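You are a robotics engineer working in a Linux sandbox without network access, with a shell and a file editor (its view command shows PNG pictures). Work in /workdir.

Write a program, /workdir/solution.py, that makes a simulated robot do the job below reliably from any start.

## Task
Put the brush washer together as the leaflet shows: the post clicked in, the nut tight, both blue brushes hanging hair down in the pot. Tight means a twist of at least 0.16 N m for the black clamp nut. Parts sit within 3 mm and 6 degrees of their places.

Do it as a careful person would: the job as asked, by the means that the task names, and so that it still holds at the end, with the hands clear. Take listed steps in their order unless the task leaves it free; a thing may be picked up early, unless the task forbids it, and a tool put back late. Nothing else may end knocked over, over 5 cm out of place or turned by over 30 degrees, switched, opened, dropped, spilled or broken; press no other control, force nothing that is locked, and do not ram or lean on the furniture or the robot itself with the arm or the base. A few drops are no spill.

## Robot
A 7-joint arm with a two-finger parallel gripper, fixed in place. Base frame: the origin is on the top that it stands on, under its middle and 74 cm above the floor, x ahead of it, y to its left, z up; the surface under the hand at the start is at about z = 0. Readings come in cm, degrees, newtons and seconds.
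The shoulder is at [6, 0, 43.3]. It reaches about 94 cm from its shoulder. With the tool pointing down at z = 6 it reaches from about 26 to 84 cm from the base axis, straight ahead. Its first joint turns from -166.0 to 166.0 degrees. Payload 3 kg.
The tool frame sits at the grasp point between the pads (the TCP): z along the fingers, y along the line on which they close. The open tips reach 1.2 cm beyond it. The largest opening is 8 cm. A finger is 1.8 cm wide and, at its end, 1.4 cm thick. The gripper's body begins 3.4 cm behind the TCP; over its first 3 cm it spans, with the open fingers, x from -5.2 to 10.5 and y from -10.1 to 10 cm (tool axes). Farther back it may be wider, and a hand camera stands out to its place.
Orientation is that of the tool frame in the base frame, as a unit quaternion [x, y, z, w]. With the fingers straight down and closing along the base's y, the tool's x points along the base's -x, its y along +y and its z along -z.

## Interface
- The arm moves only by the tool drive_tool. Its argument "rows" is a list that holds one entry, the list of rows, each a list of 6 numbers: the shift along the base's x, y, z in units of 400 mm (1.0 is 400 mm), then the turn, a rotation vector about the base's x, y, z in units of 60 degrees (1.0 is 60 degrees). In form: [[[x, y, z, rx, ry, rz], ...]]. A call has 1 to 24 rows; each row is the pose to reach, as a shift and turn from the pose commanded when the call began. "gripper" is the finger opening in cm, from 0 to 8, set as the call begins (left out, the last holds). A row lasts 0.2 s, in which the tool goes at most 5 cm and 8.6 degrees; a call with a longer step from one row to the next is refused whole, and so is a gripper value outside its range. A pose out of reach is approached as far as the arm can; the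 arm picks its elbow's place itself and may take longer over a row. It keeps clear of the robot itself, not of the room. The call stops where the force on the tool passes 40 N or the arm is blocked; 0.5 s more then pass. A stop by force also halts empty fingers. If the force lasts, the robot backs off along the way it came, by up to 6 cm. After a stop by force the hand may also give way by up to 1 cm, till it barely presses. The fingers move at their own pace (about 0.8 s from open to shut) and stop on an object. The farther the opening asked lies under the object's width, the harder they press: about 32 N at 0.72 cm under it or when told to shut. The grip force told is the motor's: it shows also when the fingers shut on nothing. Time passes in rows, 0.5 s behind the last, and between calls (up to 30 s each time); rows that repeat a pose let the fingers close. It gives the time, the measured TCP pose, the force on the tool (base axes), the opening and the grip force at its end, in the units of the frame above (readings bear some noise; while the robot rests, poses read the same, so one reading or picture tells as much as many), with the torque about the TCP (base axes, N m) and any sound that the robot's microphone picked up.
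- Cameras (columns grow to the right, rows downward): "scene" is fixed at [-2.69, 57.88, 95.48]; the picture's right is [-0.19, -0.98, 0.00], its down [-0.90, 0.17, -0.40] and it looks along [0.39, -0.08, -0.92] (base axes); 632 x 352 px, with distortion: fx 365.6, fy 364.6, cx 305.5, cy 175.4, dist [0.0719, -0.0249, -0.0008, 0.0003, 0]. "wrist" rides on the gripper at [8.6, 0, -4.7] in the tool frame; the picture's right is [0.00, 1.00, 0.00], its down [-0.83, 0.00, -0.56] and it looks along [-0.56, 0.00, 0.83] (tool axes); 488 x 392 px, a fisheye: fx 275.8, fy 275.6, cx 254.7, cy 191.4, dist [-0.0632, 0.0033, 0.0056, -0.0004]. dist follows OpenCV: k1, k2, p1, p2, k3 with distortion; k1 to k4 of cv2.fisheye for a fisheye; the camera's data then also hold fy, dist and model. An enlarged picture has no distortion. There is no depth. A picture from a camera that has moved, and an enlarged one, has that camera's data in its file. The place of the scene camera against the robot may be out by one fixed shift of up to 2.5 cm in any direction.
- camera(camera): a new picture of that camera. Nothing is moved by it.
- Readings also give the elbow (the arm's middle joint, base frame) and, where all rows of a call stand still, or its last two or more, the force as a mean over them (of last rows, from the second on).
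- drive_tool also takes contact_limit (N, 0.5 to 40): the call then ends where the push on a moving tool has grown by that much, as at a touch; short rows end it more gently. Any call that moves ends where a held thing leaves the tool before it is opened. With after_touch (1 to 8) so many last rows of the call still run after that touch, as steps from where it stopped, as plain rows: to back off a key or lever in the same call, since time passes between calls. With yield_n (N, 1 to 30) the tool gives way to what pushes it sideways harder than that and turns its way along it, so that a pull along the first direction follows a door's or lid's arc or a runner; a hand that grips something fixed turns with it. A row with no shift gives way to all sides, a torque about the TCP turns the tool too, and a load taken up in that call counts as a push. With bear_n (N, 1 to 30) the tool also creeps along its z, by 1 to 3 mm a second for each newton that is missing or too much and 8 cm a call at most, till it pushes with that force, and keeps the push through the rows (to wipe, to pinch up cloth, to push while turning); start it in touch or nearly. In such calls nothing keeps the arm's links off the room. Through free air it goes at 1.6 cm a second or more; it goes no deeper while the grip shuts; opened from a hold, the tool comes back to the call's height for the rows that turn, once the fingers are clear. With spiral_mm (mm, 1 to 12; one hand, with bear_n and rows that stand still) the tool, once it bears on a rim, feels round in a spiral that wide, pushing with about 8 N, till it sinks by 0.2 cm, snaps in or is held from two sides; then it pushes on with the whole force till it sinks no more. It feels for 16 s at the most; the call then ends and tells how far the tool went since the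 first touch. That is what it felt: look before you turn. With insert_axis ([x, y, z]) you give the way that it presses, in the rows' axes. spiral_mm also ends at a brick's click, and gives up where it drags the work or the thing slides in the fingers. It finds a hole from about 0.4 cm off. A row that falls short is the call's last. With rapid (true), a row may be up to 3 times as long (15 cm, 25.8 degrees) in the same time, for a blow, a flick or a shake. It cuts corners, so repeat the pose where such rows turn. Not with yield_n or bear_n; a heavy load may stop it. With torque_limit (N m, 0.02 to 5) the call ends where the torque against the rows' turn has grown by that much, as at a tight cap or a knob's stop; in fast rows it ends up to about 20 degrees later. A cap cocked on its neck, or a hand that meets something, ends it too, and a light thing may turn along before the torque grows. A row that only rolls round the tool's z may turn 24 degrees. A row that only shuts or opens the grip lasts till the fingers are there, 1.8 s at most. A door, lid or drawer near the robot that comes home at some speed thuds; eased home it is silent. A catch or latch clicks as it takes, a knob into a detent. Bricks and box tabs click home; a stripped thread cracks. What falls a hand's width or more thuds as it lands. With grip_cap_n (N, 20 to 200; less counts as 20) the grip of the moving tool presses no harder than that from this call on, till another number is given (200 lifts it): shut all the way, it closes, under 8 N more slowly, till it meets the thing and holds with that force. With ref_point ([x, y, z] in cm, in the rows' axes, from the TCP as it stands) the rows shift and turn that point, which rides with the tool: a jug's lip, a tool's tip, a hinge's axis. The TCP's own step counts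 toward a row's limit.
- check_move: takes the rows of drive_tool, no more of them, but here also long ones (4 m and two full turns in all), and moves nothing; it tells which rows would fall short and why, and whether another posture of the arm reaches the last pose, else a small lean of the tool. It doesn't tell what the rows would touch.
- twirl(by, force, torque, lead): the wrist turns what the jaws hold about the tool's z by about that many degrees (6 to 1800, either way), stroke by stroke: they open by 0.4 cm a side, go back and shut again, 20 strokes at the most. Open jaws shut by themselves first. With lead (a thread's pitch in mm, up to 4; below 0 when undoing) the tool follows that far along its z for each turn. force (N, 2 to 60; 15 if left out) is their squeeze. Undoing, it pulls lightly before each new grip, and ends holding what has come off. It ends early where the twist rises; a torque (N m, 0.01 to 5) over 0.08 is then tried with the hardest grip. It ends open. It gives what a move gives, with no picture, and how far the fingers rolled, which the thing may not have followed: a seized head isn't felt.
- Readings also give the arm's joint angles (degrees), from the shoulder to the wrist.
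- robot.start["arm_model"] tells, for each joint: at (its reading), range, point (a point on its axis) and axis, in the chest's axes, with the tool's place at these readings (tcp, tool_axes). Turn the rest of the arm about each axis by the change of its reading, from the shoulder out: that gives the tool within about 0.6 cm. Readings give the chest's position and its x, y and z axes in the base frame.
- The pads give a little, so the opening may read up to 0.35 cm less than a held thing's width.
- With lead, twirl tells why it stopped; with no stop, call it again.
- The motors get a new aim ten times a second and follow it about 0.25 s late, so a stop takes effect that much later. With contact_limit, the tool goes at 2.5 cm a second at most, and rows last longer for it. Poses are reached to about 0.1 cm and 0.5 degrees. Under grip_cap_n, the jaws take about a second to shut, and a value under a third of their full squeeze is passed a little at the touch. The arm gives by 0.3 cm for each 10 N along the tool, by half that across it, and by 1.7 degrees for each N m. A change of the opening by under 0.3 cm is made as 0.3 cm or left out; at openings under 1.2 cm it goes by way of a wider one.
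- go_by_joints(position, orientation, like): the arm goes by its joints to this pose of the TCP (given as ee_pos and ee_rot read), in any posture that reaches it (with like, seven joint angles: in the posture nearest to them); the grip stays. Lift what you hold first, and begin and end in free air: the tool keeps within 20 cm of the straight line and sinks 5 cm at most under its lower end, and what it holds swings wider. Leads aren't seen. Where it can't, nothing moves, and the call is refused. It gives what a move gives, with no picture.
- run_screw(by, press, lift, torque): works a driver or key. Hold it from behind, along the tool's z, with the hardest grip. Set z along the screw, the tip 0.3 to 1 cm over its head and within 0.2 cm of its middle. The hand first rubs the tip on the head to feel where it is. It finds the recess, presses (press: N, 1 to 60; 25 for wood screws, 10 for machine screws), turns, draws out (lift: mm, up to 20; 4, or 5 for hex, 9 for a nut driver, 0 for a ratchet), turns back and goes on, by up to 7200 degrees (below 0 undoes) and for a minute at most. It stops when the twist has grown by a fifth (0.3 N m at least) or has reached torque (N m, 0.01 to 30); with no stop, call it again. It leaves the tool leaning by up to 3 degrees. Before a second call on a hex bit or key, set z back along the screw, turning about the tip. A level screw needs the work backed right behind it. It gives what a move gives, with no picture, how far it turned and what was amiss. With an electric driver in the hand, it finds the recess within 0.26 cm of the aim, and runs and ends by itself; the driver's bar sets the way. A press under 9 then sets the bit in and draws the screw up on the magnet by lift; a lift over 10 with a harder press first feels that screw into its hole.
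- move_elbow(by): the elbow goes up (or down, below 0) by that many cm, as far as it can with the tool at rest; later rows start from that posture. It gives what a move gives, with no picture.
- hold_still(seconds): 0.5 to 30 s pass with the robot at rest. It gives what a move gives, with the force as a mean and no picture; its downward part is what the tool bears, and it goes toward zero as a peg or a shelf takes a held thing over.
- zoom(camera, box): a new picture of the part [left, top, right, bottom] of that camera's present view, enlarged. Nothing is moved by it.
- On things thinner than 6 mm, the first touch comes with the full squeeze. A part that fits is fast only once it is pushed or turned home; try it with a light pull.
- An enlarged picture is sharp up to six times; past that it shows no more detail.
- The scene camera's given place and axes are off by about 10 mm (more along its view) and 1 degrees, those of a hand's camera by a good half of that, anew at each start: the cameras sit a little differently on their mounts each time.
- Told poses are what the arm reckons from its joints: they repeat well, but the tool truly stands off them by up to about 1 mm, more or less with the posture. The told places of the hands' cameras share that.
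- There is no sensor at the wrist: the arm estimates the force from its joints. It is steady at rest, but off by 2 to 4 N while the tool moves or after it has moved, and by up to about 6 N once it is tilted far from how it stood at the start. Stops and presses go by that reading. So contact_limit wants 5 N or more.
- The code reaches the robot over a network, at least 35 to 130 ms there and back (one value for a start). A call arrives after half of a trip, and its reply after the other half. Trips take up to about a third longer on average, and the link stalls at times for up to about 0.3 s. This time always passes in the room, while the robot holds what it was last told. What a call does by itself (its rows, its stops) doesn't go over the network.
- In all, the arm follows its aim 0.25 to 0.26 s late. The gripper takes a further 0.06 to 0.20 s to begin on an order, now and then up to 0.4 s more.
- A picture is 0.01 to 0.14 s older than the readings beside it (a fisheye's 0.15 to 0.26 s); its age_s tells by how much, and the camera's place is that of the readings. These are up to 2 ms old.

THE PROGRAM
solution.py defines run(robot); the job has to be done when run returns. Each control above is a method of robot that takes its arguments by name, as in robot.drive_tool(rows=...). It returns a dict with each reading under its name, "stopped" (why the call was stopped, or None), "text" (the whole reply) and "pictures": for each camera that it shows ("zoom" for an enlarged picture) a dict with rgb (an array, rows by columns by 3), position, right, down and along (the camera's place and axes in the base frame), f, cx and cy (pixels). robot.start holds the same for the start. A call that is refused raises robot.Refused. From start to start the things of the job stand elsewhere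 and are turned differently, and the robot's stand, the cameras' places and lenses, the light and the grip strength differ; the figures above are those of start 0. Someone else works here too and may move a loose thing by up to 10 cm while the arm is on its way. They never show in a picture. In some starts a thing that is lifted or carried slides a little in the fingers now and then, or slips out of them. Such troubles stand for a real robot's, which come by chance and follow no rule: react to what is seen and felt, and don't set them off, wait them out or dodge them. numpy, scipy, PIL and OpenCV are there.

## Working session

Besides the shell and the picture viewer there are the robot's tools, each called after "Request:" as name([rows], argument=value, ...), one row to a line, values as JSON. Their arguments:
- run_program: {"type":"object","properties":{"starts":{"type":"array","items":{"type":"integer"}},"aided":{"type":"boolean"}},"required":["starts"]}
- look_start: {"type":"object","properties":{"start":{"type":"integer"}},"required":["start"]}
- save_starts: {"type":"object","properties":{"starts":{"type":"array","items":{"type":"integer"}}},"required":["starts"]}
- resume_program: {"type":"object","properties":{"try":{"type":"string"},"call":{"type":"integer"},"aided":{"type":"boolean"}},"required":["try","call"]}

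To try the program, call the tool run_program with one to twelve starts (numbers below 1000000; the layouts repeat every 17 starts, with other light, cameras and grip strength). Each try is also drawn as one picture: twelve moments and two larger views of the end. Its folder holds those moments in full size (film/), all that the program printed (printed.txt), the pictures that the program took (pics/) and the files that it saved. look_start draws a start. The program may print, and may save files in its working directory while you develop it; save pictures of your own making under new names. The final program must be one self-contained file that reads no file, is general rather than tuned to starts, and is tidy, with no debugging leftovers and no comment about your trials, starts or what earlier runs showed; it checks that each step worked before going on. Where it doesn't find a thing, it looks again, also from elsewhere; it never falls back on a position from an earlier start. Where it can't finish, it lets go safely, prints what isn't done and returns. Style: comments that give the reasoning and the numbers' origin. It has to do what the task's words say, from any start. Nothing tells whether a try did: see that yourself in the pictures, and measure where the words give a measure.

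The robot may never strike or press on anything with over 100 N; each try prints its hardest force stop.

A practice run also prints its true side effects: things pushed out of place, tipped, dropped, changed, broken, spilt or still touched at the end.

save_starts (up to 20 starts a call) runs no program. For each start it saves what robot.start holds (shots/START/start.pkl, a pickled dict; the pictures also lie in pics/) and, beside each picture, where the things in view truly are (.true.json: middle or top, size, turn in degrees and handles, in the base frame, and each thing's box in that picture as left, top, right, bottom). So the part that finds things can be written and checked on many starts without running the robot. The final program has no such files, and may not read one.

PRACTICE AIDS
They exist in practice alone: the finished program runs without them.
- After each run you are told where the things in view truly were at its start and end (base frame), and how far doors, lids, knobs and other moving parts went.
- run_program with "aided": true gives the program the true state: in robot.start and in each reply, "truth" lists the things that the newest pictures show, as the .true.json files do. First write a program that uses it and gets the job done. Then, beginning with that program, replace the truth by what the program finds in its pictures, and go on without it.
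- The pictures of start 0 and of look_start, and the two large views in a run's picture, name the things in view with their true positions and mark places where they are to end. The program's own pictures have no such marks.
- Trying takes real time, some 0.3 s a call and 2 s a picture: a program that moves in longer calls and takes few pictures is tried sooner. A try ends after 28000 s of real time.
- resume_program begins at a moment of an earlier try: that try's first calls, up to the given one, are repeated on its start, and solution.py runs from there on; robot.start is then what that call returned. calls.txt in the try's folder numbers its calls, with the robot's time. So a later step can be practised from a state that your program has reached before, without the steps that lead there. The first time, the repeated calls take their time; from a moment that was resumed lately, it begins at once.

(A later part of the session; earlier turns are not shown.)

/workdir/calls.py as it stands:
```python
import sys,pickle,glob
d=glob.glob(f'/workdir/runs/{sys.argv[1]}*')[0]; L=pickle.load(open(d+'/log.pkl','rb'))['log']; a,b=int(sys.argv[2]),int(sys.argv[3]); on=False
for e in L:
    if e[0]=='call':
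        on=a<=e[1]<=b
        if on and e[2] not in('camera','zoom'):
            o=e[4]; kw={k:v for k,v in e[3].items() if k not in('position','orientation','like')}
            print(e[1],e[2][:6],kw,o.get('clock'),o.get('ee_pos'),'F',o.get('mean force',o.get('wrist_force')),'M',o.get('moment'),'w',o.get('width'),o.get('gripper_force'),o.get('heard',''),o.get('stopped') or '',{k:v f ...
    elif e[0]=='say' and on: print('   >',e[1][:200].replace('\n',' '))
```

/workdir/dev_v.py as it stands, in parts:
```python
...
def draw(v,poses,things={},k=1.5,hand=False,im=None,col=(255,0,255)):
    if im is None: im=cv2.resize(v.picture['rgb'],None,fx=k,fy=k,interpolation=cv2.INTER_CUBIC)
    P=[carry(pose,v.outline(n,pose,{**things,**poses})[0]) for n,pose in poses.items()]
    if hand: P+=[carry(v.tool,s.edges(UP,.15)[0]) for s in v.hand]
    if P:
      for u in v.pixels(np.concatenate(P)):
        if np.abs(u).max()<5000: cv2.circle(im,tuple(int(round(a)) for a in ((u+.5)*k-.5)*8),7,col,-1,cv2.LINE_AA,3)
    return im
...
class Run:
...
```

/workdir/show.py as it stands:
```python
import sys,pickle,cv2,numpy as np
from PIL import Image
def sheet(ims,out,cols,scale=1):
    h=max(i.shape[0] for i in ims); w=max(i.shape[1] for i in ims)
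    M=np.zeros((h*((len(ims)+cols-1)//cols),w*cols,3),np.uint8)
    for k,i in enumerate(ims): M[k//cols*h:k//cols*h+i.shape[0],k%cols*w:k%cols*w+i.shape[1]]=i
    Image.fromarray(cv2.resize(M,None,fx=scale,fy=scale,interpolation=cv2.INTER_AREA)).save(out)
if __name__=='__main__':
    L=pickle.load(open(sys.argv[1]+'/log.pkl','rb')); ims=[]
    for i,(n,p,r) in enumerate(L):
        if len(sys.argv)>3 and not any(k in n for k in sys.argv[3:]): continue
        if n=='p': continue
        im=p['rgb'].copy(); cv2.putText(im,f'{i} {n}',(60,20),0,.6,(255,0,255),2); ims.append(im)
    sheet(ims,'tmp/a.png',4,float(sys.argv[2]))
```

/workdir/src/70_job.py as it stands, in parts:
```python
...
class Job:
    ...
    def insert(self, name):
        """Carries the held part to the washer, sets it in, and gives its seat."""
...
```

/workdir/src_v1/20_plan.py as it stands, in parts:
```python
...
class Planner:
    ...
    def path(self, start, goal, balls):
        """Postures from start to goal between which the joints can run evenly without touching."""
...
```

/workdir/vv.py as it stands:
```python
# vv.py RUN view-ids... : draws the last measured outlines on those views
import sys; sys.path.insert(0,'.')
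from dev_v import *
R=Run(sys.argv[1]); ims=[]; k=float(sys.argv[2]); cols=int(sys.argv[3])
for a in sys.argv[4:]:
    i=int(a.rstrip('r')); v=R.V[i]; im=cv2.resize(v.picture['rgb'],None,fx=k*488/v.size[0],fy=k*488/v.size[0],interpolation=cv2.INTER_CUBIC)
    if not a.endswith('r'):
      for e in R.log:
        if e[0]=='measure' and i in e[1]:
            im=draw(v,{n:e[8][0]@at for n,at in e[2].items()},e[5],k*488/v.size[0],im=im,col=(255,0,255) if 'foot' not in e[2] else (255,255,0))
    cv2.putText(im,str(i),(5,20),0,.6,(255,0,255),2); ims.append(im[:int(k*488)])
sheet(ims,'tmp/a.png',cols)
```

```bash
cd /workdir && wc -l src/*.py solution.py && python -m pyflakes solution.py | head; cat src/60_survey.py | sed -n 1,140p; cat dev_log.py | sed -n 14,30p
```

```text
    94 src/00_head.py
   189 src/10_parts.py
   174 src/20_plan.py
    93 src/30_arm.py
   183 src/40_see.py
   126 src/45_find.py
    72 src/50_eye.py
   128 src/60_survey.py
   443 src/70_job.py
  1537 solution.py
  3039 total
# ---------------------------------------------------------------- the survey

ITSELF = np.eye(4)
ROUND = ("pot", "sieve", "nut")
# How the parts are laid out at first, and the least likeness at which each counts as found.
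LAID_OUT = {"hanger": (ITSELF, 0.35), "block": (ITSELF, 0.33), "brush": (shift(z=BRUSH_ON_REST) @ turn(x=90), 0.15),
            "pot": (ITSELF, 0.35), "nut": (ITSELF, 0.3), "sieve": (ITSELF, 0.2)}


class Survey:
    """Finds the things on the table from high up, and keeps the world up to date."""

    def __init__(self, arm, eye, world):
        self.arm, self.eye, self.world = arm, eye, world
        self.shoulder = arm.planner.shoulder
        self.mounted = {"foot": ITSELF}  # the assembled parts' poses in the foot's frame
        self.ground = []                 # points that are known to lie on the table

    def azimuth(self, pose):
        x, y, _ = pose[:3, 3] - self.shoulder
        return np.degrees(np.arctan2(y, x))

    def overlook(self, azimuth):
        """A list of one view from high up and near the robot, or of none if the arm can't get there."""
        station = shift(*self.shoulder[:2], 50) @ turn(z=azimuth) @ shift(34) @ fingers_down(180, 15)
        return [] if self.arm.go([[station]]) is None else [self.eye.look()]

    def set_foot(self, foot):
        self.world.update({name: foot @ at for name, at in self.mounted.items()})

    def begin(self):
        """Finds the foot, the leaflet and the wall, calibrates the camera, and then finds the parts."""
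        arm, world = self.arm, self.world
        world["unknown"] = ITSELF
        if not arm.line(raised(arm.aim, max(45 - arm.aim[2, 3], 0))):
            raise Setback("the hand was stopped on its way up")
        views, ahead = [], self.azimuth(arm.pose)
        for offset in (0, 45, -45, 90, -90, 135, -135):
            views += self.overlook(ahead + offset)
            if self.find_foot(views, (0, 0), 100):
                break
        else:
            raise Setback("the foot was not found")
        ahead = self.azimuth(world["foot"])
        for offset in (30, -30, 0):
            views += self.overlook(ahead + offset)
        self.find_foot(views, (0, 0), 100)
        for offset in (60, -60, 90, -90):
            if self.find_leaflet(views):
                break
            views += self.overlook(ahead + offset)

        top = carry(world["foot"], FOOT_TOP * UP)
        for yaw, lean, distance in ((180, 0, 23), (270, -15, 24), (90, 0, 27), (0, 15, 25), (180, -20, 26)):
            stations = [[self.eye.facing(top, ahead + yaw + more, lean, distance + back, max(15, lean + 10))]
                        for more in (0, -20, 20, -40) for back in (0, 5)]
            if arm.go(stations) is not None:
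                views.append(self.eye.look())
        mount, foot, share = calibrate(views, world["foot"], world)
        say("calibrate", round(share, 2))
        if share < 0.6:
            raise Setback("the camera could not be calibrated on the foot")
        self.eye.mount[:], world.table = mount, foot[2, 3]
        self.set_foot(foot)
        self.find_leaflet(views)
        self.find_parts(views)
        self.ground = [np.r_[pose[:2, 3], world.table] for pose in world.but("robot", "leaflet").values()]

    def again(self, name, seat):
        """Looks the table over anew, and for the named part the washer too, round its seat."""
        ahead = self.azimuth(self.world["foot"])
        views = [view for offset in (30, -30, 0) for view in self.overlook(ahead + offset)]
        if not self.find_foot(views, self.world["foot"][:2, 3], 25):
            raise Setback("the foot was not found again")
        self.find_parts(views)

    def on_washer(self, pose):
        return bool(SOLIDS["foot"][0].beside(carry(inverse(self.world["foot"]), pose[:3, 3])) < 0)

    def find_foot(self, views, middle, reach, load=()):
        screens = {name: self.world[name] for name in ("robot", "leaflet") if name in self.world} | dict(load)
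        foot, score = search(self.mounted, ITSELF, views, self.world, screens, middle, reach, 1.0)
        if score > 0.3:
            self.set_foot(foot)
        return score > 0.3

    def find_leaflet(self, views):
        page, score = search({"page": ITSELF}, PAGE_SLOPE, views, self.world, {}, (0, 0), 130, 1.0)
        if score < 0.2:
            return False
        self.world["leaflet"] = page @ LEAFLET_OF_PAGE
        # The wall stands a hand's width behind the leaflet and meets the table in a dark line.
        stand = page @ inverse(PAGE_SLOPE)
        masks = [view.open_to(self.world.but()) for view in views]
        wall, score = polish(Looks({"skirting": ITSELF}, 60 * UP), [stand @ shift(y=31)], views, masks, 1.5,
                             np.array([0, 6, 0, 0, 0, 8]), stand[:3, :3])
        self.world["wall"] = wall if score > 0.25 else stand @ shift(y=24)
        return True

    def find_parts(self, views):
        """Finds the parts that are not yet mounted; for missing ones it looks from further sides."""
        world = self.world
        loose = [name for name in ("hanger", "block", "brush 1", "brush 2", "pot", "nut", "sieve")
                 if name not in self.mounted]
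        in_block = "post" not in self.mounted
        ahead = self.azimuth(world["foot"])
        for offsets in ((15, -15), (50, -50), ()):
            for name in loose + ["post"] * in_block:
                world.pop(name, None)
            # Each thing found hides its pixels from the searches that follow, so the plainest come first.
            for name in loose:
                resting, least = LAID_OUT[kind(name)]
                pose, score = search({name: ITSELF}, resting, views, world, world.but(), world["foot"][:2, 3], 60,
                                     spins=name not in ROUND)
                if score > least:
                    world[name] = pose
                    if name == "block" and in_block:
                        world["post"] = raised(pose, BLOCK_TOP)
            if all(name in world for name in loose):
                break
            for offset in offsets:
                views = views + self.overlook(ahead + offset)
        if "rest" not in world and "brush 1" in world and "brush 2" in world:
            middle = (world["brush 1"] + world["brush 2"])[:3] @ (0, 0, 0.3, 0.5)
            world["rest"] = shift(*middle[:2], world.table) @ turn(z=heading(world["brush 1"]))
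        world.pop("unknown", None)


            return o
        return g
VIEWS=[]
_vi=View.__init__
def _v(self,picture,tool,mount,width):
    _vi(self,picture,tool,mount,width)
    if sys._getframe(1).f_code.co_name=="would_see": return
    self.id=len(VIEWS); VIEWS.append(({**picture,'rgb':cv2.imencode('.png',picture['rgb'])[1]},tool,width,None)); LOG.append(('view',self.id))
View.__init__=_v
_me=measure
def measure(views,parts,pose,spread,things,frame=None,reach=0.3):
    o=_me(views,parts,pose,spread,things,frame,reach); LOG.append(('measure',[v.id for v in views],dict(parts),pose,np.array(spread),dict(things),frame,reach,o)); return o
_se=search
def search(parts,resting,views,world,screens,middle,reach,grain=0.5,spins=True):
    o=_se(parts,resting,views,world,screens,middle,reach,grain,spins); LOG.append(('search',[v.id for v in views],dict(parts),resting,dict(screens),middle,reach,grain,spins,o)); return o
def say(*a): LOG.append(('say',' '.join(str(x) for x in a)))
def dump(eye,world): pickle.dump(dict(log=LOG,views=VIEWS,truth=TRUTH,state=STATE,mount=eye.mount,told=eye.told,world=dict(world),table=world.table),open('log.pkl','wb'))
python3.13: No module named pyflakes
```

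Request:
run_program(starts=[2,3,6,7,16,29], aided=true)

```text
start 2: the program ran to its end; ended at 562 s after 362 calls; force stops 0; side effects: none; picture: runs/016_start2/film.png
truly, at the start (base frame, cm): brush washer foot middle [19.4, 47.7, 0.9], turned 38.0 degrees; steel rinsing pot middle [38.8, 45.2, 3.0], turned 27.0 degrees; rinsing sieve middle [44.6, 73.1, 3.5], turned 58.0 degrees; red brush hanger middle [-11.5, 36.5, 0.5], turned 20.0 degrees; blue wash brush middle [18.7, 65.6, 1.6], turned 115.0 degrees; blue wash brush middle [16.7, 70.0, 1.6], turned 115.0 degrees; square washer post middle [10.3, 36.0, 7.3], turned 16.0 degrees; black clamp nut middle [12.2, 54.1, 0.7], turned -77.0 degrees; small peg block middle [10.3, 36.0, 1.0], turned 16.0 degrees; double brush rest middle [18.2, 68.1, 0.8], turned 25.0 degrees
truly, at the end (base frame, cm): brush washer foot middle [19.4, 47.7, 0.9], turned 38.0 degrees; steel rinsing pot middle [21.5, 49.3, 4.0], turned 68.0 degrees; rinsing sieve middle [21.6, 49.5, 4.9], turned -146.0 degrees; red brush hanger middle [18.2, 46.8, 12.3], turned 38.0 degrees; blue wash brush middle [20.1, 50.7, 12.8], turned -156.0 degrees; blue wash brush middle [22.5, 47.7, 12.8], turned 127.0 degrees; square washer post middle [15.1, 44.3, 7.1], turned 38.0 degrees; black clamp nut middle [15.1, 44.3, 13.5], turned -122.0 degrees; small peg block middle [10.3, 36.1, 1.0], turned 16.0 degrees; double brush rest middle [18.2, 68.1, 0.8], turned 25.0 degrees
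7 mounted

start 3: the program ran to its end; ended at 367 s after 319 calls; force stops 0; side effects: none; picture: runs/016_start3/film.png
truly, at the start (base frame, cm): brush washer foot middle [49.6, 30.4, 0.9], turned -78.0 degrees; steel rinsing pot middle [37.9, 20.6, 3.0], turned -143.0 degrees; rinsing sieve middle [64.7, 9.4, 3.5], turned 25.0 degrees; red brush hanger middle [77.7, 44.1, 0.5], turned -125.0 degrees; blue wash brush middle [44.8, 7.5, 1.6], turned -78.0 degrees; blue wash brush middle [45.8, 2.8, 1.6], turned -78.0 degrees; square washer post middle [59.7, 40.6, 7.3], turned -147.0 degrees; black clamp nut middle [67.6, 20.5, 0.7], turned -107.0 degrees; double brush rest middle [44.7, 5.0, 0.8], turned -168.0 degrees
truly, at the end (base frame, cm): brush washer foot middle [49.6, 30.4, 0.9], turned -78.0 degrees; steel rinsing pot middle [50.2, 28.1, 4.0], turned -161.0 degrees; rinsing sieve middle [50.1, 28.1, 4.9], turned 37.0 degrees; red brush hanger middle [49.2, 32.3, 11.5], turned -78.0 degrees; blue wash brush middle [44.8, 7.5, 1.6], turned -78.0 degrees; blue wash brush middle [45.8, 2.8, 1.6], turned -78.0 degrees; square washer post middle [48.4, 35.8, 7.1], turned -168.0 degrees; black clamp nut middle [67.6, 20.5, 0.7], turned -107.0 degrees
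Setback: the hanger stopped -2.9 cm above its place and 0.9 cm beside it.
Setback: the hanger does not sit as it should.
Setback: the foot was not found again.
Setback: the foot was not found again.
Setback: the foot was not found again.
Setback: the foot was not found again.
Setback: the foot was not found again.
Setback: the foot was not found again.
Setback: the foot was not found again.
Setback('the hanger could not be mounted')
3 mounted

start 6: the program ran to its end; ended at 505 s after 232 calls; force stops 0; side effects: none; picture: runs/016_start6/film.png
truly, at the start (base frame, cm): brush washer foot middle [21.0, 46.1, 0.9], turned 45.0 degrees; steel rinsing pot middle [37.3, 42.1, 3.0], turned -48.0 degrees; rinsing sieve middle [44.9, 53.9, 3.5], turned 90.0 degrees; red brush hanger middle [2.1, 33.9, 0.5], turned 3.0 degrees; blue wash brush middle [35.3, 69.8, 1.6], turned 97.0 degrees; blue wash brush middle [34.7, 74.5, 1.6], turned 97.0 degrees; square washer post middle [28.9, 28.2, 7.3], turned 83.0 degrees; black clamp nut middle [8.2, 50.4, 0.7], turned 105.0 degrees; leaflet middle [-16.8, 51.4, 13.3], turned 34.0 degrees; small peg block middle [28.9, 28.2, 1.0], turned 83.0 degrees; double brush rest middle [35.6, 72.2, 0.8], turned 7.0 degrees
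truly, at the end (base frame, cm): brush washer foot middle [21.0, 46.1, 0.9], turned 45.0 degrees; steel rinsing pot middle [30.6, 51.9, 4.0], turned -42.0 degrees; rinsing sieve middle [44.9, 53.9, 3.5], turned 90.0 degrees; red brush hanger middle [2.1, 33.9, 0.5], turned 3.0 degrees; blue wash brush middle [35.3, 69.8, 1.6], turned 97.0 degrees; blue wash brush middle [34.7, 74.5, 1.6], turned 97.0 degrees; square washer post middle [28.9, 28.2, 7.3], turned 83.0 degrees; black clamp nut middle [8.2, 50.4, 0.7], turned 105.0 degrees
Setback: the pot slipped out of the fingers.
Setback: the pot was not found.
Setback: the pot was not found.
Setback: the pot was not found.
Setback: the pot was not found.
Setback: the pot was not found.
Setback: the pot was not found.
Setback: the pot was not found.
Setback: the pot was not found.
Setback('the pot could not be mounted')
0 mounted

start 7: the program ran to its end; ended at 666 s after 400 calls; force stops 0; side effects: none; picture: runs/016_start7/film.png
truly, at the start (base frame, cm): brush washer foot middle [71.3, 16.4, 0.9], turned -82.0 degrees; steel rinsing pot middle [55.6, 53.5, 3.0], turned 89.0 degrees; rinsing sieve middle [56.6, 18.7, 3.5], turned 159.0 degrees; red brush hanger middle [31.0, 20.4, 0.5], turned 13.0 degrees; blue wash brush middle [72.5, 35.4, 1.6], turned 97.0 degrees; blue wash brush middle [71.9, 40.1, 1.6], turned 97.0 degrees; square washer post middle [43.7, 27.2, 7.3], turned -14.0 degrees; black clamp nut middle [50.8, 35.2, 0.7], turned 153.0 degrees; leaflet middle [14.5, 44.6, 13.3], turned -12.0 degrees; small peg block middle [43.7, 27.2, 1.0], turned -14.0 degrees
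truly, at the end (base frame, cm): brush washer foot middle [71.1, 16.5, 0.9], turned -83.0 degrees; steel rinsing pot middle [71.4, 14.0, 4.0], turned 66.0 degrees; rinsing sieve middle [71.4, 14.0, 4.9], turned 136.0 degrees; red brush hanger middle [70.8, 18.0, 12.3], turned -85.0 degrees; blue wash brush middle [73.1, 14.3, 12.8], turned 100.0 degrees; blue wash brush middle [69.2, 13.9, 12.8], turned 36.0 degrees; black clamp nut middle [70.4, 22.0, 13.5], turned 116.0 degrees; small peg block middle [43.7, 27.2, 1.0], turned -14.0 degrees; double brush rest middle [72.8, 38.1, 0.8], turned 7.0 degrees
Setback: the brush 2 stopped 8.5 cm above its place and 0.0 cm beside it.
7 mounted

start 16: the program ran to its end; ended at 729 s after 453 calls; force stops 0; side effects: none; picture: runs/016_start16/film.png
truly, at the start (base frame, cm): brush washer foot middle [55.5, 22.2, 0.9], turned 97.0 degrees; steel rinsing pot middle [54.1, 41.5, 3.0], turned 26.0 degrees; rinsing sieve middle [87.6, 23.1, 3.5], turned 155.0 degrees; red brush hanger middle [30.4, 37.8, 0.5], turned -37.0 degrees; blue wash brush middle [70.9, 35.1, 1.6], turned 90.0 degrees; blue wash brush middle [70.9, 39.9, 1.6], turned 90.0 degrees; square washer post middle [39.3, 19.9, 7.3], turned -35.0 degrees; black clamp nut middle [30.1, 13.9, 0.7], turned -50.0 degrees
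truly, at the end (base frame, cm): brush washer foot middle [55.5, 22.2, 0.9], turned 97.0 degrees; steel rinsing pot middle [55.3, 24.6, 4.0], turned 3.0 degrees; rinsing sieve middle [55.5, 24.6, 4.9], turned -45.0 degrees; red brush hanger middle [55.7, 20.7, 12.3], turned 95.0 degrees; blue wash brush middle [53.4, 24.4, 12.8], turned -10.0 degrees; blue wash brush middle [57.3, 24.8, 12.8], turned -49.0 degrees; square washer post middle [56.1, 16.7, 7.1], turned -84.0 degrees; black clamp nut middle [56.1, 16.7, 13.5], turned -63.0 degrees; small peg block middle [39.3, 19.8, 1.0], turned -35.0 degrees; double brush rest middle [71.5, 37.4, 0.8], turned 0.0 degrees; leaflet middle [22.7, 57.2, 13.3], turned 1.0 degrees
Setback: the pot is not between the fingers.
Setback: the sieve slipped out of the fingers.
7 mounted

start 29: the program ran to its end; ended at 650 s after 404 calls; force stops 0; side effects: none; picture: runs/016_start29/film.png
truly, at the start (base frame, cm): brush washer foot middle [52.6, 17.7, 0.9], turned -96.0 degrees; steel rinsing pot middle [54.5, 35.8, 3.0], turned -170.0 degrees; rinsing sieve middle [79.7, 0.4, 3.5], turned -68.0 degrees; red brush hanger middle [28.7, -0.5, 0.5], turned -8.0 degrees; blue wash brush middle [81.6, 15.8, 1.6], turned 74.0 degrees; blue wash brush middle [83.0, 20.5, 1.6], turned 74.0 degrees; square washer post middle [42.0, 1.1, 7.3], turned -13.0 degrees; black clamp nut middle [31.6, 11.5, 0.7], turned 126.0 degrees; leaflet middle [25.2, 41.0, 13.3], turned -11.0 degrees; small peg block middle [42.0, 1.1, 1.0], turned -13.0 degrees
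truly, at the end (base frame, cm): brush washer foot middle [52.6, 17.7, 0.9], turned -95.0 degrees; steel rinsing pot middle [52.4, 15.2, 4.0], turned 154.0 degrees; rinsing sieve middle [52.4, 15.3, 4.9], turned -44.0 degrees; red brush hanger middle [52.7, 19.2, 12.3], turned -96.0 degrees; blue wash brush middle [50.2, 15.6, 12.8], turned 67.0 degrees; blue wash brush middle [54.3, 15.0, 12.8], turned 91.0 degrees; black clamp nut middle [53.1, 23.2, 13.5], turned 137.0 degrees; double brush rest middle [83.0, 18.1, 0.8], turned -17.0 degrees; leaflet middle [25.2, 41.0, 13.3], turned -11.0 degrees
7 mounted
```

```bash
cd /workdir && python ev.py '016_start3' 160-235 | cut -c1-200; python moved.py 016_start3 | grep -v "brush now" | cut -c1-170 | head; python ev.py '016_start6' 30-75 | cut -c1-200; python moved.py 016_start6 | grep -v "brush now" | cut -c1-170 | head -8; python calls.py 016_start6 44 56 | cut -c1-220
```

```text
# 016_start3 table -0.07
165 v64 foot 0.85 [-0.02 -0.03 0.0 0.0 -0.0 0.13]  F(0.02 0.01 0.02)
166 v65 confirm post 0.87 [0.07 0.02 -0.01 -0.11 0.16 -0.94] 
166 v65 == hanger 0 
166 v65 plan hanger [4.8] [[7.95 -0.0 1.59 0.04 -0.01 0.01]] 
172 v67 sight hanger 0.65 0.96 [0.01 -0.08 0.02 -0.04 -0.01 0.28] 
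177 v69 near hanger 0.88 0.93 [0.07 -0.0 0.06 0.08 -0.14 0.07] 
179 v69 width hanger 6.35 [-1.33  0.95  2.14]  H(0.11 -0.03 -0.08) t0
182 v71 hold hanger 0.91 6.35 [-0.09 0.03 0.02 0.2 0.41 -0.06]  H(0.12 -0.03 -0.08) t0
186 v73 hold hanger 0.92 6.35 [-0.02 0.02 0.01 0.09 0.01 0.04]  H(0.04 -0.02 -0.05) t0
192 v75 hold hanger 0.93 6.35 [-0.02 0.02 0.02 0.15 -0.17 0.01]  H(0.05 -0.04 -0.06) t0
193 v76 foot 0.86 [-0.05 -0.04 -0.0 -0.0 0.0 -0.12]  H(0.05 -0.04 -0.06) t0 F(-0.03 0.06 -0.10)
197 v78 hold hanger 0.96 6.35 [-0.02 0.02 0.02 0.15 -0.17 0.01]  H(0.04 0.06 -0.04) t0
198 v79 foot 0.87 [0.01 -0.02 0.0 0.0 0.0 0.02]  H(0.04 0.06 -0.04) t0 F(-0.05 0.04 -0.08)
200 v79 lower False -0.06 [0.11 -0.06 0.02 0.05 -0.49 0.19] [-1.7 -2.7  4.3]  H(0.29 -0.02 0.42) t7 F(-0.05 0.04 -0.08)
203 v81 hold hanger 0.77 6.35 [0.13 -0.0 0.54 -0.21 17.81 0.12]  H(1.27 -0.01 1.79) t7
203 v81 slip hanger [0.14 0.0 0.57 -0.23 17.82 0.06]  H(1.27 -0.01 1.79) t7
204 v82 foot 0.8 [-0.01 0.03 0.0 -0.0 0.0 -0.42]  H(1.27 -0.01 1.79) t7 F(-0.02 0.06 -0.49)
204 v82 miss hanger 0.87 -2.94  H(1.27 -0.01 1.79) t7
204 v82 setback the hanger stopped -2.9 cm above its place and 0.9 cm beside it  H(1.27 -0.01 1.79) t7
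204 v82 == hanger 1  H(1.27 -0.01 1.79) t7
208 v84 hold hanger 0.81 6.35 [-0.0 -0.0 -0.0 0.16 -0.06 -0.12]  H(1.29 -0.01 1.87) t7
208 v84 vantage -6.5 [ 4. -6.  0.] 59.0  H(1.29 -0.01 1.87) t7
213 v86 hold hanger 0.81 6.35 [-0.0 -0.0 -0.0 0.16 -0.08 -0.13]  H(1.29 0.05 1.84) t24
214 v87 foot 0.8 [-0.07 -0.01 0.0 0.0 -0.0 0.41]  H(1.29 0.05 1.84) t24 F(-0.04 0.12 -0.08)
218 v89 hold hanger 0.81 6.35 [-0.0 -0.01 -0.0 0.19 -0.06 -0.15]  H(1.25 0.01 1.88) t24
222 v91 hold hanger 0.82 6.35 [-0.0 -0.0 -0.0 0.16 -0.06 -0.13]  H(1.25 0.03 1.86) t24
224 v91 lower False -0.17 [0.17 -0.05 0.09 -0.16 0.16 -0.11] [-0.4 -1.1  1.4]  H(1.33 -0.02 1.82) t24 F(-0.04 0.12 -0.08)
227 v93 hold hanger 0.8 6.35 [-0.0 -0.01 -0.0 0.19 -0.05 -0.15]  H(1.33 -0.01 1.82) t24
228 v94 foot 0.67 [0.04 -0.01 0.0 -0.0 0.0 -0.14]  F(-0.05 0.09 -0.23)
228 v94 miss hanger 0.05 -0.19 
233 v96 foot 0.8 [0.01 0.03 0.0 0.0 -0.0 0.13]  F(-0.02 0.08 -0.09)
234 v97 confirm hanger 0.09 [-0.15 -0.01 0.09 -0.59 1.1 0.36] 
234 v97 setback the hanger does not sit as it should 
234 v97 == hanger 2 
# 016_start3
  200 drive_tool slide hanger (-0.17 -0.00 -0.50) tilt 7 down (0.35 -0.00 0.94) 6.35   z 13
  229 drive_tool red brush hanger (array([49.3, 31.8, 14.3]), -78.0, 228) -> [49.2 32.3 11.5] -78.0 30 tcp [50.18 27.81 13.7 ]
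# 016_start6 table -0.04
35 v8 calibrate 0.89 
35 v8 == pot 0 
35 v8 plan pot [2.3] [[-3.98 0.0 4.2 0.02 -0.02 0.0]] 
40 v10 sight pot 0.46 0.62 [-0.04 0.13 0.05 -0.16 -0.0 0.12] 
45 v12 near pot 0.59 0.55 [-0.02 -0.05 0.06 -0.09 -0.14 0.13] 
47 v12 width pot 0.45 [ 1.64 -2.16  1.49]  H(-0.01 0.08 -0.16) t0
50 v14 hold pot 0.59 0.45 [0.0 0.02 -0.06 -0.29 -0.11 0.04]  H(-0.01 0.08 -0.16) t0
54 v16 hold pot 0.58 0.45 [-0.01 -0.03 -0.01 -0.29 -0.23 -0.29]  H(-0.02 0.01 -0.22) t1
56 v16 setback the pot slipped out of the fingers 
56 v16 == pot 1 
# 016_start6
  56 go_by_joints slide pot (-2.31 -7.25 4.13) tilt 17 down (0.01 0.02 1.00) 0.0  the held thing left the tool;  z 9
   > near pot 0.59 0.55 [-0.02, -0.05, 0.06, -0.09, -0.14, 0.13]
46 drive_ {'contact_limit': 7.0} 90.8 [33.34, 42.12, 4.19] F [1.7, -1.7, 0.0] M [0.05, 0.25, 0.12] w 3.04 0.1   {"joints allow a turn about the tool's z of": [200.0, -220.0]}
47 drive_ {'gripper': 0} 92.0 [33.33, 42.1, 4.28] F [1.64, -2.16, 1.49] M [0.0, 0.21, 0.0] w 0.45 35.7   {"joints allow a turn about the tool's z of": [200.0, -220.0]}
   > width pot 0.45 [ 1.64 -2.16  1.49]
48 hold_s {'seconds': 0.5} 93.0 [33.33, 42.1, 4.28] F [1.75, -2.11, 2.21] M [0.14, 0.2, 0.0] w 0.45 36.1   
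   > hold pot 0.59 0.45 [0.0, 0.02, -0.06, -0.29, -0.11, 0.04]
51 drive_ {} 95.0 [33.31, 42.11, 8.07] F [1.5, -2.1, -1.0] M [0.3, 0.13, -0.05] w 0.45 35.8   {"joints allow a turn about the tool's z of": [200.0, -220.0]}
52 hold_s {'seconds': 0.5} 96.0 [33.31, 42.11, 8.05] F [1.41, -2.2, -1.32] M [0.3, 0.13, -0.06] w 0.45 36.2   
   > hold pot 0.58 0.45 [-0.01, -0.03, -0.01, -0.29, -0.23, -0.29]
55 go_by_ {} 97.5 [35.1, 44.97, 13.3] F [2.7, -0.1, -2.0] M [-0.06, 0.33, -0.25] w 0.45 35.8   
56 go_by_ {} 98.9 [20.12, 46.9, 9.26] F [1.3, -0.1, -0.8] M [0.08, 0.08, -0.07] w 0.0 25.3  the held thing left the tool; the commanded pose is now the measured one 
   > setback the pot slipped out of the fingers
   > == pot 1
```

```bash
cd /workdir && python ev.py '016_start16' 30-175 | cut -c1-180; python moved.py 016_start16 | grep -v "brush now" | cut -c1-170 | head -20
```

```text
# 016_start16 table -0.01
35 v8 calibrate 0.93 
35 v8 == pot 0 
35 v8 plan pot [2.5] [[0.0 -3.98 4.2 0.0 0.0 0.0]] 
41 v10 sight pot 0.43 0.69 [0.13 -0.04 -0.0 -0.08 -0.02 0.05] 
46 v12 near pot 0.43 0.11 [0.0 -0.01 -0.01 -0.07 -0.04 0.02] 
46 v12 setback the pot is not between the fingers 
46 v12 == pot 1 
59 v15 plan pot [2.6] [[3.45 -1.99 4.2 0.01 -0.02 0.0]] 
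65 v17 sight pot 0.46 0.66 [0.06 0.11 0.01 -0.11 0.05 -0.78] 
70 v19 near pot 0.6 0.58 [0.02 -0.02 0.02 -0.07 0.01 -0.04] 
72 v19 width pot 0.36 [1.13 0.11 0.59]  H(-0.07 0.01 -0.07) t0
75 v21 hold pot 0.6 0.36 [0.01 0.01 0.02 -0.01 0.34 -0.26]  H(-0.07 0.01 -0.07) t0
79 v23 hold pot 0.47 0.36 [0.0 -0.0 0.01 -0.01 0.36 -0.06]  H(-0.06 -0.04 -0.03) t1
84 v25 hold pot 0.56 0.36 [0.0 0.0 0.01 0.17 0.23 -0.05]  H(-0.05 -0.02 -0.05) t1
85 v26 foot 0.72 [0.09 -0.19 0.0 -0.0 0.0 0.18]  H(-0.05 -0.02 -0.05) t1 F(0.10 -0.04 -0.09)
89 v28 hold pot 0.63 0.36 [0.0 0.01 0.01 0.22 0.13 -0.06]  H(-0.01 0.01 -0.03) t1
89 v28 foot 0.66 [0.0 0.02 0.0 -0.0 0.0 -0.04]  H(-0.01 0.01 -0.03) t1 F(0.08 -0.04 -0.13)
91 v28 lower True 0.09 [-0.02 -0.03 -0.09 -0.33 -0.83 -0.11] [-0.1  1.2 -0.5]  H(-0.04 0.02 -0.10) t0 F(0.08 -0.04 -0.13)
94 v30 hold pot 0.69 0.32 [-0.0 -0.0 0.02 0.23 0.25 0.1] 
94 v30 foot 0.66 [-0.0 -0.04 0.0 -0.0 0.0 0.03]  F(0.12 -0.04 -0.10)
94 v30 miss pot 0.04 0.12 
99 v32 foot 0.84 [0.0 0.04 0.0 -0.0 -0.0 -0.01]  F(0.08 -0.04 -0.11)
100 v33 confirm pot 0.71 [-0.01 -0.11 0.02 -0.63 -0.25 0.29] 
100 v33 == sieve 0 
100 v33 plan sieve [5.4] [[0.0 0.0 6.1 -39.0 145.55 10.45]] 
105 v35 sight sieve 0.42 0.7 [0.24 0.03 -0.0 0.18 -0.1 -0.01] 
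110 v37 near sieve 0.6 0.59 [-0.06 -0.01 0.05 -0.0 -0.16 -0.05] 
112 v37 width sieve 1.38 [-0.72 -0.39 -0.28]  H(-0.07 0.03 0.00) t0
115 v39 hold sieve 0.67 1.38 [-0.09 0.02 -0.1 0.19 0.08 -0.11]  H(-0.06 0.02 0.00) t0
116 v39 setback the sieve slipped out of the fingers 
116 v39 == sieve 1 
129 v42 plan sieve [4.5] [[0.0 0.0 6.1 -39.0 145.55 10.45]] 
135 v44 sight sieve 0.42 0.72 [0.38 0.13 -0.07 0.04 -0.03 -0.03] 
140 v46 near sieve 0.57 0.52 [-0.03 0.01 0.01 -0.04 -0.03 -0.0] 
142 v46 width sieve 1.38 [-0.12 -0.15  0.38]  H(-0.22 0.02 0.21) t0
145 v48 hold sieve 0.68 1.38 [-0.06 0.02 -0.23 0.02 0.53 -0.0]  H(-0.22 0.02 0.21) t0
149 v50 hold sieve 0.63 1.38 [0.01 0.0 -0.03 0.09 0.2 -0.06]  H(-0.16 0.02 0.22) t0
154 v52 hold sieve 0.69 1.38 [0.0 0.0 0.01 0.15 -0.11 -0.08]  H(-0.19 -0.05 0.26) t0
155 v53 foot 0.71 [-0.01 -0.13 0.0 -0.0 -0.0 -0.11]  H(-0.19 -0.05 0.26) t0 F(0.02 -0.13 0.10)
159 v55 hold sieve 0.67 1.38 [0.01 0.0 0.01 0.1 -0.17 -0.06]  H(-0.16 0.00 0.20) t0
160 v56 foot 0.68 [-0.05 -0.01 0.0 -0.0 -0.0 0.01]  H(-0.16 0.00 0.20) t0 F(0.04 -0.18 0.11)
163 v56 lower False -0.08 [0.04 -0.08 0.07 0.03 0.03 0.1] [ 1.5 -1.   1.7]  H(-0.20 -0.01 0.22) t0 F(0.04 -0.18 0.11)
166 v58 hold sieve 0.61 1.38 [0.0 -0.01 0.01 0.1 0.22 -0.06] 
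166 v58 foot 0.49 [0.11 0.04 0.0 -0.0 0.0 -0.21]  F(-0.02 -0.08 -0.10)
166 v58 miss sieve 0.06 -0.08 
171 v60 foot 0.76 [-0.01 -0.05 0.0 -0.0 0.0 -0.08]  F(0.04 -0.08 -0.18)
172 v61 confirm sieve 0.82 [-0.0 0.1 -0.09 0.18 -0.4 -0.03] 
172 v61 == post 0 
172 v61 plan post [4.9] [[0.0 0.0 9.25 0.0 150.0 0.0]] 
# 016_start16
  42 drive_tool steel rinsing pot (array([54.1, 41.5,  3. ]), 26.0, 41) -> [50.  46.8  3. ] 27.0 0 tcp [54.2  37.59  9.2 ]
  116 drive_tool slide sieve (4.83 1.87 7.25) tilt 1 down (0.51 -0.00 0.86) 0.0  stopped in row 11: the held th z 15
  239 go_by_joints slide hanger (0.05 -0.04 0.24) tilt 8 down (-0.08 -0.07 0.99) 6.38   z 23
  333 go_by_joints slide brush 1 (0.18 -0.03 0.14) tilt 101 down (-0.07 -0.01 1.00) 1.26   z 12
```

```bash
cd /workdir && for s in 2 7 29; do python moved.py 016_start$s | grep -v "brush now" | cut -c1-170 | head -20; done; python calls.py 016_start16 115 117 | cut -c1-330; python ev.py '016_start7' slip setback lower miss spiral twirl press confirm | cut -c1-170
```

```text
# 016_start2
  284 drive_tool slide brush 1 (0.10 0.07 0.21) tilt 91 down (-0.42 -0.01 0.91) 1.26   z 14
# 016_start7
  195 go_by_joints slide hanger (-0.15 0.06 0.22) tilt 27 down (0.20 -0.20 0.96) 6.35   z 19
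  242 go_by_joints slide nut (-0.12 0.01 0.26) tilt 6 down (-0.18 -0.06 0.98) 2.51   z 25
  350 go_by_joints slide brush 2 (-0.26 -0.05 -0.10) tilt 65 down (-0.43 -0.70 0.58) 1.24   z 20
  351 go_by_joints slide brush 2 (-0.22 0.04 0.03) tilt 2 down (-1.00 -0.00 0.04) 1.24   z 19
# 016_start29
   > hold sieve 0.67 1.38 [-0.09, 0.02, -0.1, 0.19, 0.08, -0.11]
116 drive_ {} 173.9 [87.57, 23.03, 14.94] F [-0.1, -1.2, -1.0] M [-0.03, -0.13, 0.11] w 0.0 24.5  stopped in row 11: the held thing left the tool; the commanded pose is now the measured one {"joints allow a turn about the tool's z of": [160.0, -210.0], 'stopped in row 11': 'the held thing left the tool; the commanded pose is now
   > setback the sieve slipped out of the fingers
   > == sieve 1
117 drive_ {'gripper': 3.0} 175.1 [87.56, 23.05, 14.95] F [0.05, -0.31, -1.26] M [-0.15, -0.19, 0.1] w 2.99 0.0   {"joints allow a turn about the tool's z of": [160.0, -210.0]}
# 016_start7 table -0.02
68 v22 lower True 0.52 [-0.01 -0.06 -0.52 -0.07 -0.15 0.14] [-1.3 -1.2  0.1]  H(0.01 0.16 -0.00) t1 F(0.10 0.22 -0.16)
69 v22 spiral stopped in row 3: it sank and bears again, or is held from two sides; the commanded pose is now the measured one [0.06 -0.19 -0.0 -1.71 0.3  H(0.02 0.09 0.0
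70 v22 lower False 0.0 [-0.01 -0.01 -0.0 -0.11 -0.04 0.15] [-3.7 -1.9  4.8]  H(0.00 0.08 -0.00) t1 F(0.10 0.22 -0.16)
74 v25 miss pot 0.32 0.13 
80 v28 confirm pot 0.65 [0.02 0.06 -0.02 0.68 0.21 0.18] 
113 v42 lower False 0.06 [-0.04 -0.01 -0.06 -0.11 -0.04 -0.04] [-1.1 -1.4  4.1]  H(-0.27 0.10 -0.04) t0 F(0.08 0.09 -0.23)
117 v45 miss sieve 0.02 0.06 
123 v48 confirm sieve 0.75 [0.04 -0.08 0.2 0.46 -0.41 0.02] 
155 v62 lower True 1.22 [0.59 -0.06 -1.07 -0.04 -0.1 -0.05] [-1.9 -2.3 -1. ]  H(-0.11 -0.07 -0.18) t0 F(0.03 0.22 -0.24)
156 v62 spiral None [-0.08 0.18 -0.21 0.77 0.3 -0.01]  H(-0.16 0.04 -0.12) t1
157 v62 lower True 0.15 [0.11 -0.05 -0.11 -0.74 -0.29 0.65] [ 1.4 -0.4 -0.9]  H(-0.28 0.01 -0.08) t1 F(0.03 0.22 -0.24)
161 v65 miss post 0.16 0.16  H(-0.27 0.06 -0.09) t1
167 v65 press snap [ 1.18 -5.74 17.78] 1.2  H(-0.19 0.03 -0.11) t0
174 v68 confirm post 0.78 [-0.0 0.02 0.18 -0.34 0.14 0.12] 
201 v78 slip hanger [0.02 -0.01 0.06 -0.25 -3.13 0.02]  H(-0.02 0.04 -0.07) t3
212 v83 lower False 0.07 [-0.07 0.07 -0.09 -0.07 0.4 0.01] [ 0.  -3.6  4.1]  H(-0.04 0.02 -0.08) t1 F(-0.06 0.09 0.06)
215 v85 miss hanger 0.12 0.11 
221 v88 confirm hanger 0.88 [0.0 -0.06 0.28 -0.14 0.31 -0.34] 
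251 v101 slip nut [-0.03 -0.01 0.2 0.04 2.2 0.01]  H(-0.01 0.01 -0.26) t1
254 v102 lower True 1.28 [0.25 0.05 -1.25 0.15 0.28 -0.32] [ 0.3 -0.3  1.4]  H(-0.01 0.10 -0.21) t2 F(0.11 0.00 0.08)
255 v102 spiral stopped in row 3: it sank and bears again, or is held from two sides; the commanded pose is now the measured one [0.33 0.13 -0.77 -0.06 0.6  H(0.00 0.03 -
256 v102 lower True 0.83 [0.18 0.0 -0.81 0.12 0.1 0.15] [-0.3  0.2  1.6]  H(-0.00 0.03 -0.16) t0 F(0.31 -0.10 1.08)
260 v105 miss nut 0.05 0.83 
263 v105 twirl 980.0 None 0.41 [0.1 0.06 0.41 1.0 0.57 80.48] 
264 v105 twirl 900.0 None 0.08 [0.11 0.03 0.74 0.98 0.44 81.21] 
265 v105 twirl 300.0 the twist at the wrist rose to the torque asked for -0.12 [0.1 0.03 0.94 -0.55 0.81 -25.62] 
271 v108 confirm nut 0.66 [-0.02 0.02 0.31 2.42 -2.52 -0.22] 
272 v109 confirm hanger 0.89 [0.0 0.1 0.08 -0.67 -0.48 -2.43] 
314 v124 lower False -0.09 [-0.09 0.07 -0.04 -0.1 0.34 -0.13] [0.2 0.4 3. ]  H(-0.12 0.02 -0.03) t0 F(-0.16 -0.08 -1.97)
318 v127 miss brush 1 0.04 -0.09 
324 v130 confirm brush 1 0.9 [0.13 0.02 -0.07 0.49 0.18 -0.1] 
346 v138 slip brush 2 [0.09 -0.06 -0.31 0.23 2.38 0.19]  H(0.04 -0.11 -0.24) t90
354 v140 slip brush 2 [0.19 -0.01 -0.33 0.03 1.48 -0.22]  H(0.61 0.06 -0.37) t3
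360 v143 slip brush 2 [-0.54 -0.03 -0.15 0.05 1.45 0.03]  H(0.05 -0.05 -0.46) t3
366 v145 lower True 8.46 [8.42 0.09 -0.76 -0.2 -0.03 -0.05] [-0.1  1.2  1.2]  H(-0.00 -0.07 -0.42) t5 F(-0.15 -0.09 -2.07)
369 v147 miss brush 2 0.03 8.49  H(0.02 -0.05 -0.49) t5
369 v147 setback the brush 2 stopped 8.5 cm above its place and 0.0 cm beside it  H(0.02 -0.05 -0.49) t5
387 v156 slip brush 2 [0.19 -0.02 -0.15 0.01 0.43 -0.08]  H(0.29 -0.11 -0.63) t6
391 v156 lower True 0.43 [0.4 0.04 -0.29 -0.02 0.26 0.19] [-0.6 -2.7  0.4]  H(0.25 -0.03 -0.50) t7 F(-0.23 -0.04 -2.03)
394 v158 slip brush 2 [-0.01 0.01 -0.03 -0.01 -1.77 -0.07] 
394 v158 miss brush 2 0.32 0.44 
400 v161 confirm brush 2 0.86 [0.05 -0.03 -0.0 -0.03 0.12 -0.03] 
```

```bash
cd /workdir && python vv.py 016_start6 1.0 3 15r 17r 19r 20r 21r 22r && cp tmp/a.png tmp/b.png && python vv.py 016_start3 1.0 3 77r 78 80r 81 84 95r
```

```text
(no output)
```

View /workdir/tmp/b.png

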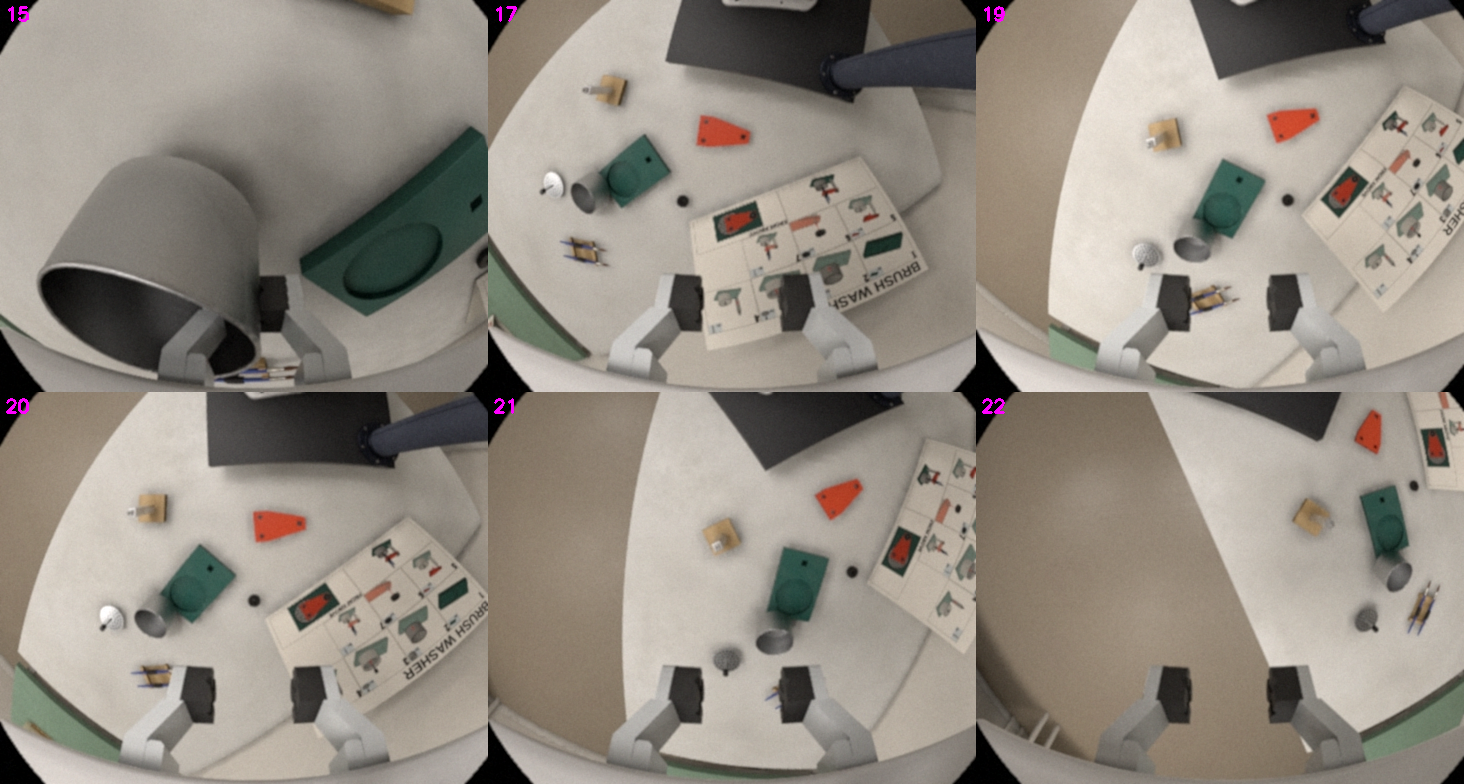

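View /workdir/tmp/a.png

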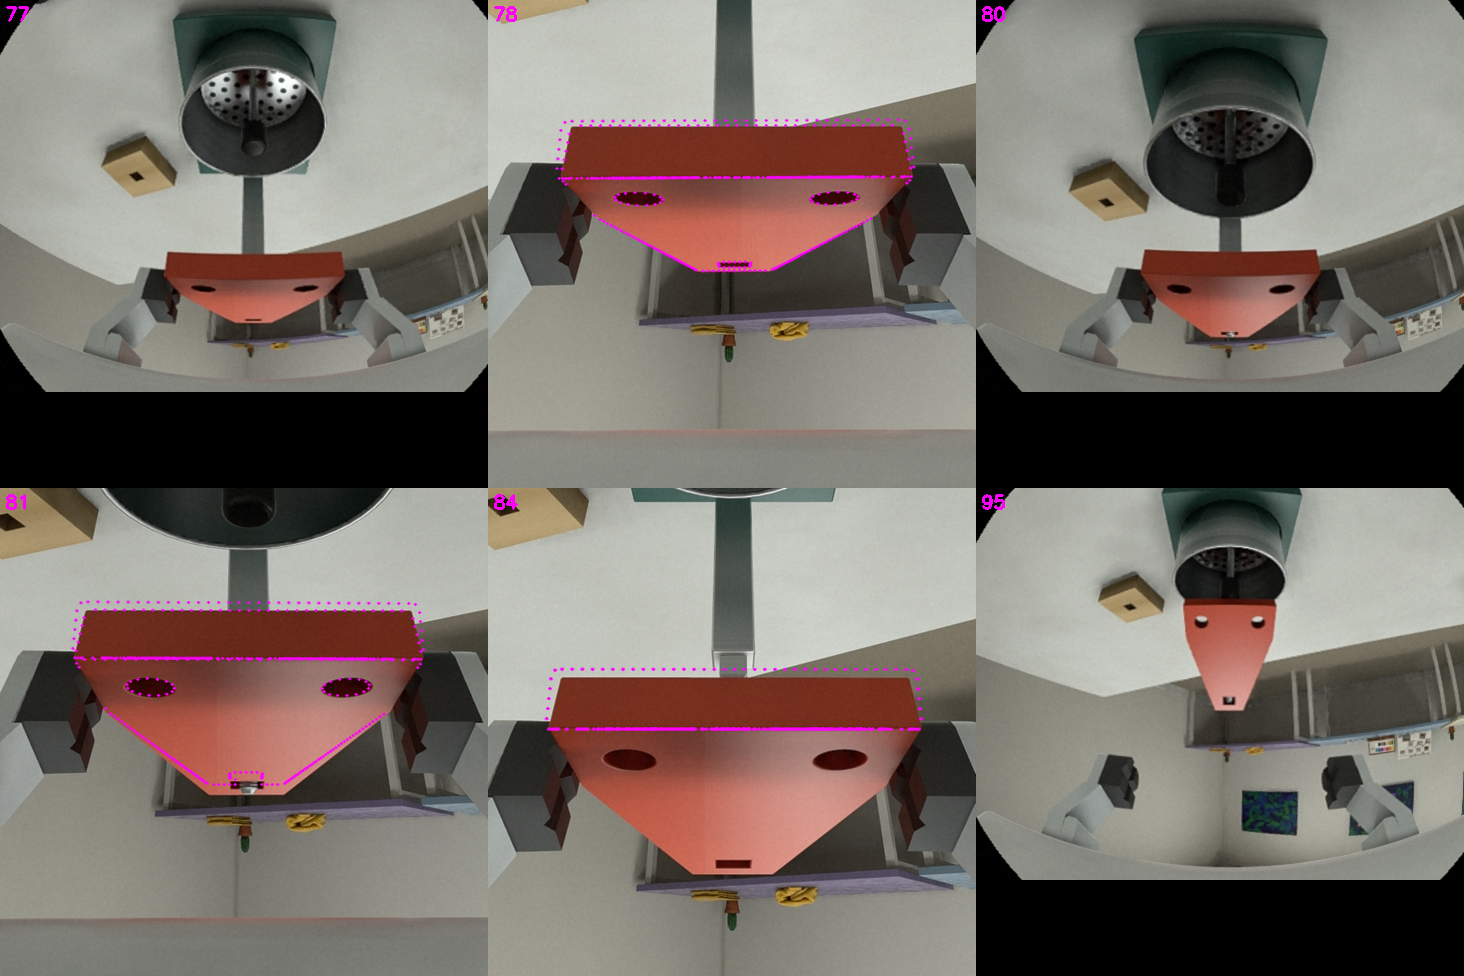

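```bash
cd /workdir && cat > vm.py <<'E'
# vm.py RUN scale cols ids : draws each measure made on those views in its own colour
import sys; sys.path.insert(0,'.')
from dev_v import *
R=Run(sys.argv[1]); ims=[]; k=float(sys.argv[2]); cols=int(sys.argv[3])
for a in sys.argv[4:]:
    i=int(a); v=R.V[i]; s=k*488/v.size[0]; im=cv2.resize(v.picture['rgb'],None,fx=s,fy=s,interpolation=cv2.INTER_CUBIC); j=0
    for e in R.log:
        if e[0]=='measure' and i in e[1] and 'foot' not in e[2]:
            c=[(255,0,255),(0,255,0),(255,255,0)][j%3]; j+=1
            im=draw(v,{n:e[8][0]@at for n,at in e[2].items()},e[5],s,im=im,col=c); cv2.putText(im,'%.2f'%e[8][1],(5,20+20*j),0,.6,c,2)
    cv2.putText(im,str(i),(5,20),0,.6,(255,0,255),2); ims.append(im[:int(k*488)])
sheet(ims,'tmp/a.png',cols)
E
python ev.py 016_start7 335-400 hold | cut -c1-150; python vm.py 016_start7 1.4 3 136 138 140 143 145 147
```

```text
# 016_start7 table -0.02
342 v136 hold brush 2 0.59 1.27 [-0.36 -0.04 0.64 0.17 -6.22 0.14]  H(-0.13 0.02 -0.02) t90
346 v138 hold brush 2 0.66 1.27 [0.1 -0.05 -0.31 0.2 2.38 0.22]  H(0.04 -0.11 -0.24) t90
354 v140 hold brush 2 0.75 1.24 [0.21 -0.01 -0.32 0.05 1.48 -0.21]  H(0.61 0.06 -0.37) t3
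360 v143 hold brush 2 0.83 1.24 [-0.54 -0.03 -0.21 0.04 1.45 0.04]  H(0.05 -0.05 -0.46) t3
364 v145 hold brush 2 0.88 1.24 [0.18 -0.01 -0.11 0.01 0.43 -0.1]  H(0.04 -0.07 -0.41) t5
369 v147 hold brush 2 0.85 1.24 [0.18 -0.01 -0.12 0.01 0.28 0.0]  H(0.02 -0.05 -0.49) t5
373 v149 hold brush 2 0.89 1.24 [0.16 0.0 -0.1 0.0 0.15 -0.31]  H(0.02 -0.05 -0.45) t5
377 v151 hold brush 2 0.87 1.24 [0.05 -0.0 -0.03 0.0 0.15 -0.18]  H(0.00 -0.04 -0.47) t5
383 v154 hold brush 2 0.8 1.24 [0.16 -0.01 -0.1 0.01 0.25 -0.01]  H(-0.00 -0.09 -0.41) t6
387 v156 hold brush 2 0.86 1.24 [0.2 -0.01 -0.13 0.02 0.43 -0.08]  H(0.29 -0.11 -0.63) t6
394 v158 hold brush 2 0.91 1.27 [0.02 0.01 -0.02 -0.0 -1.77 -0.07] 
```

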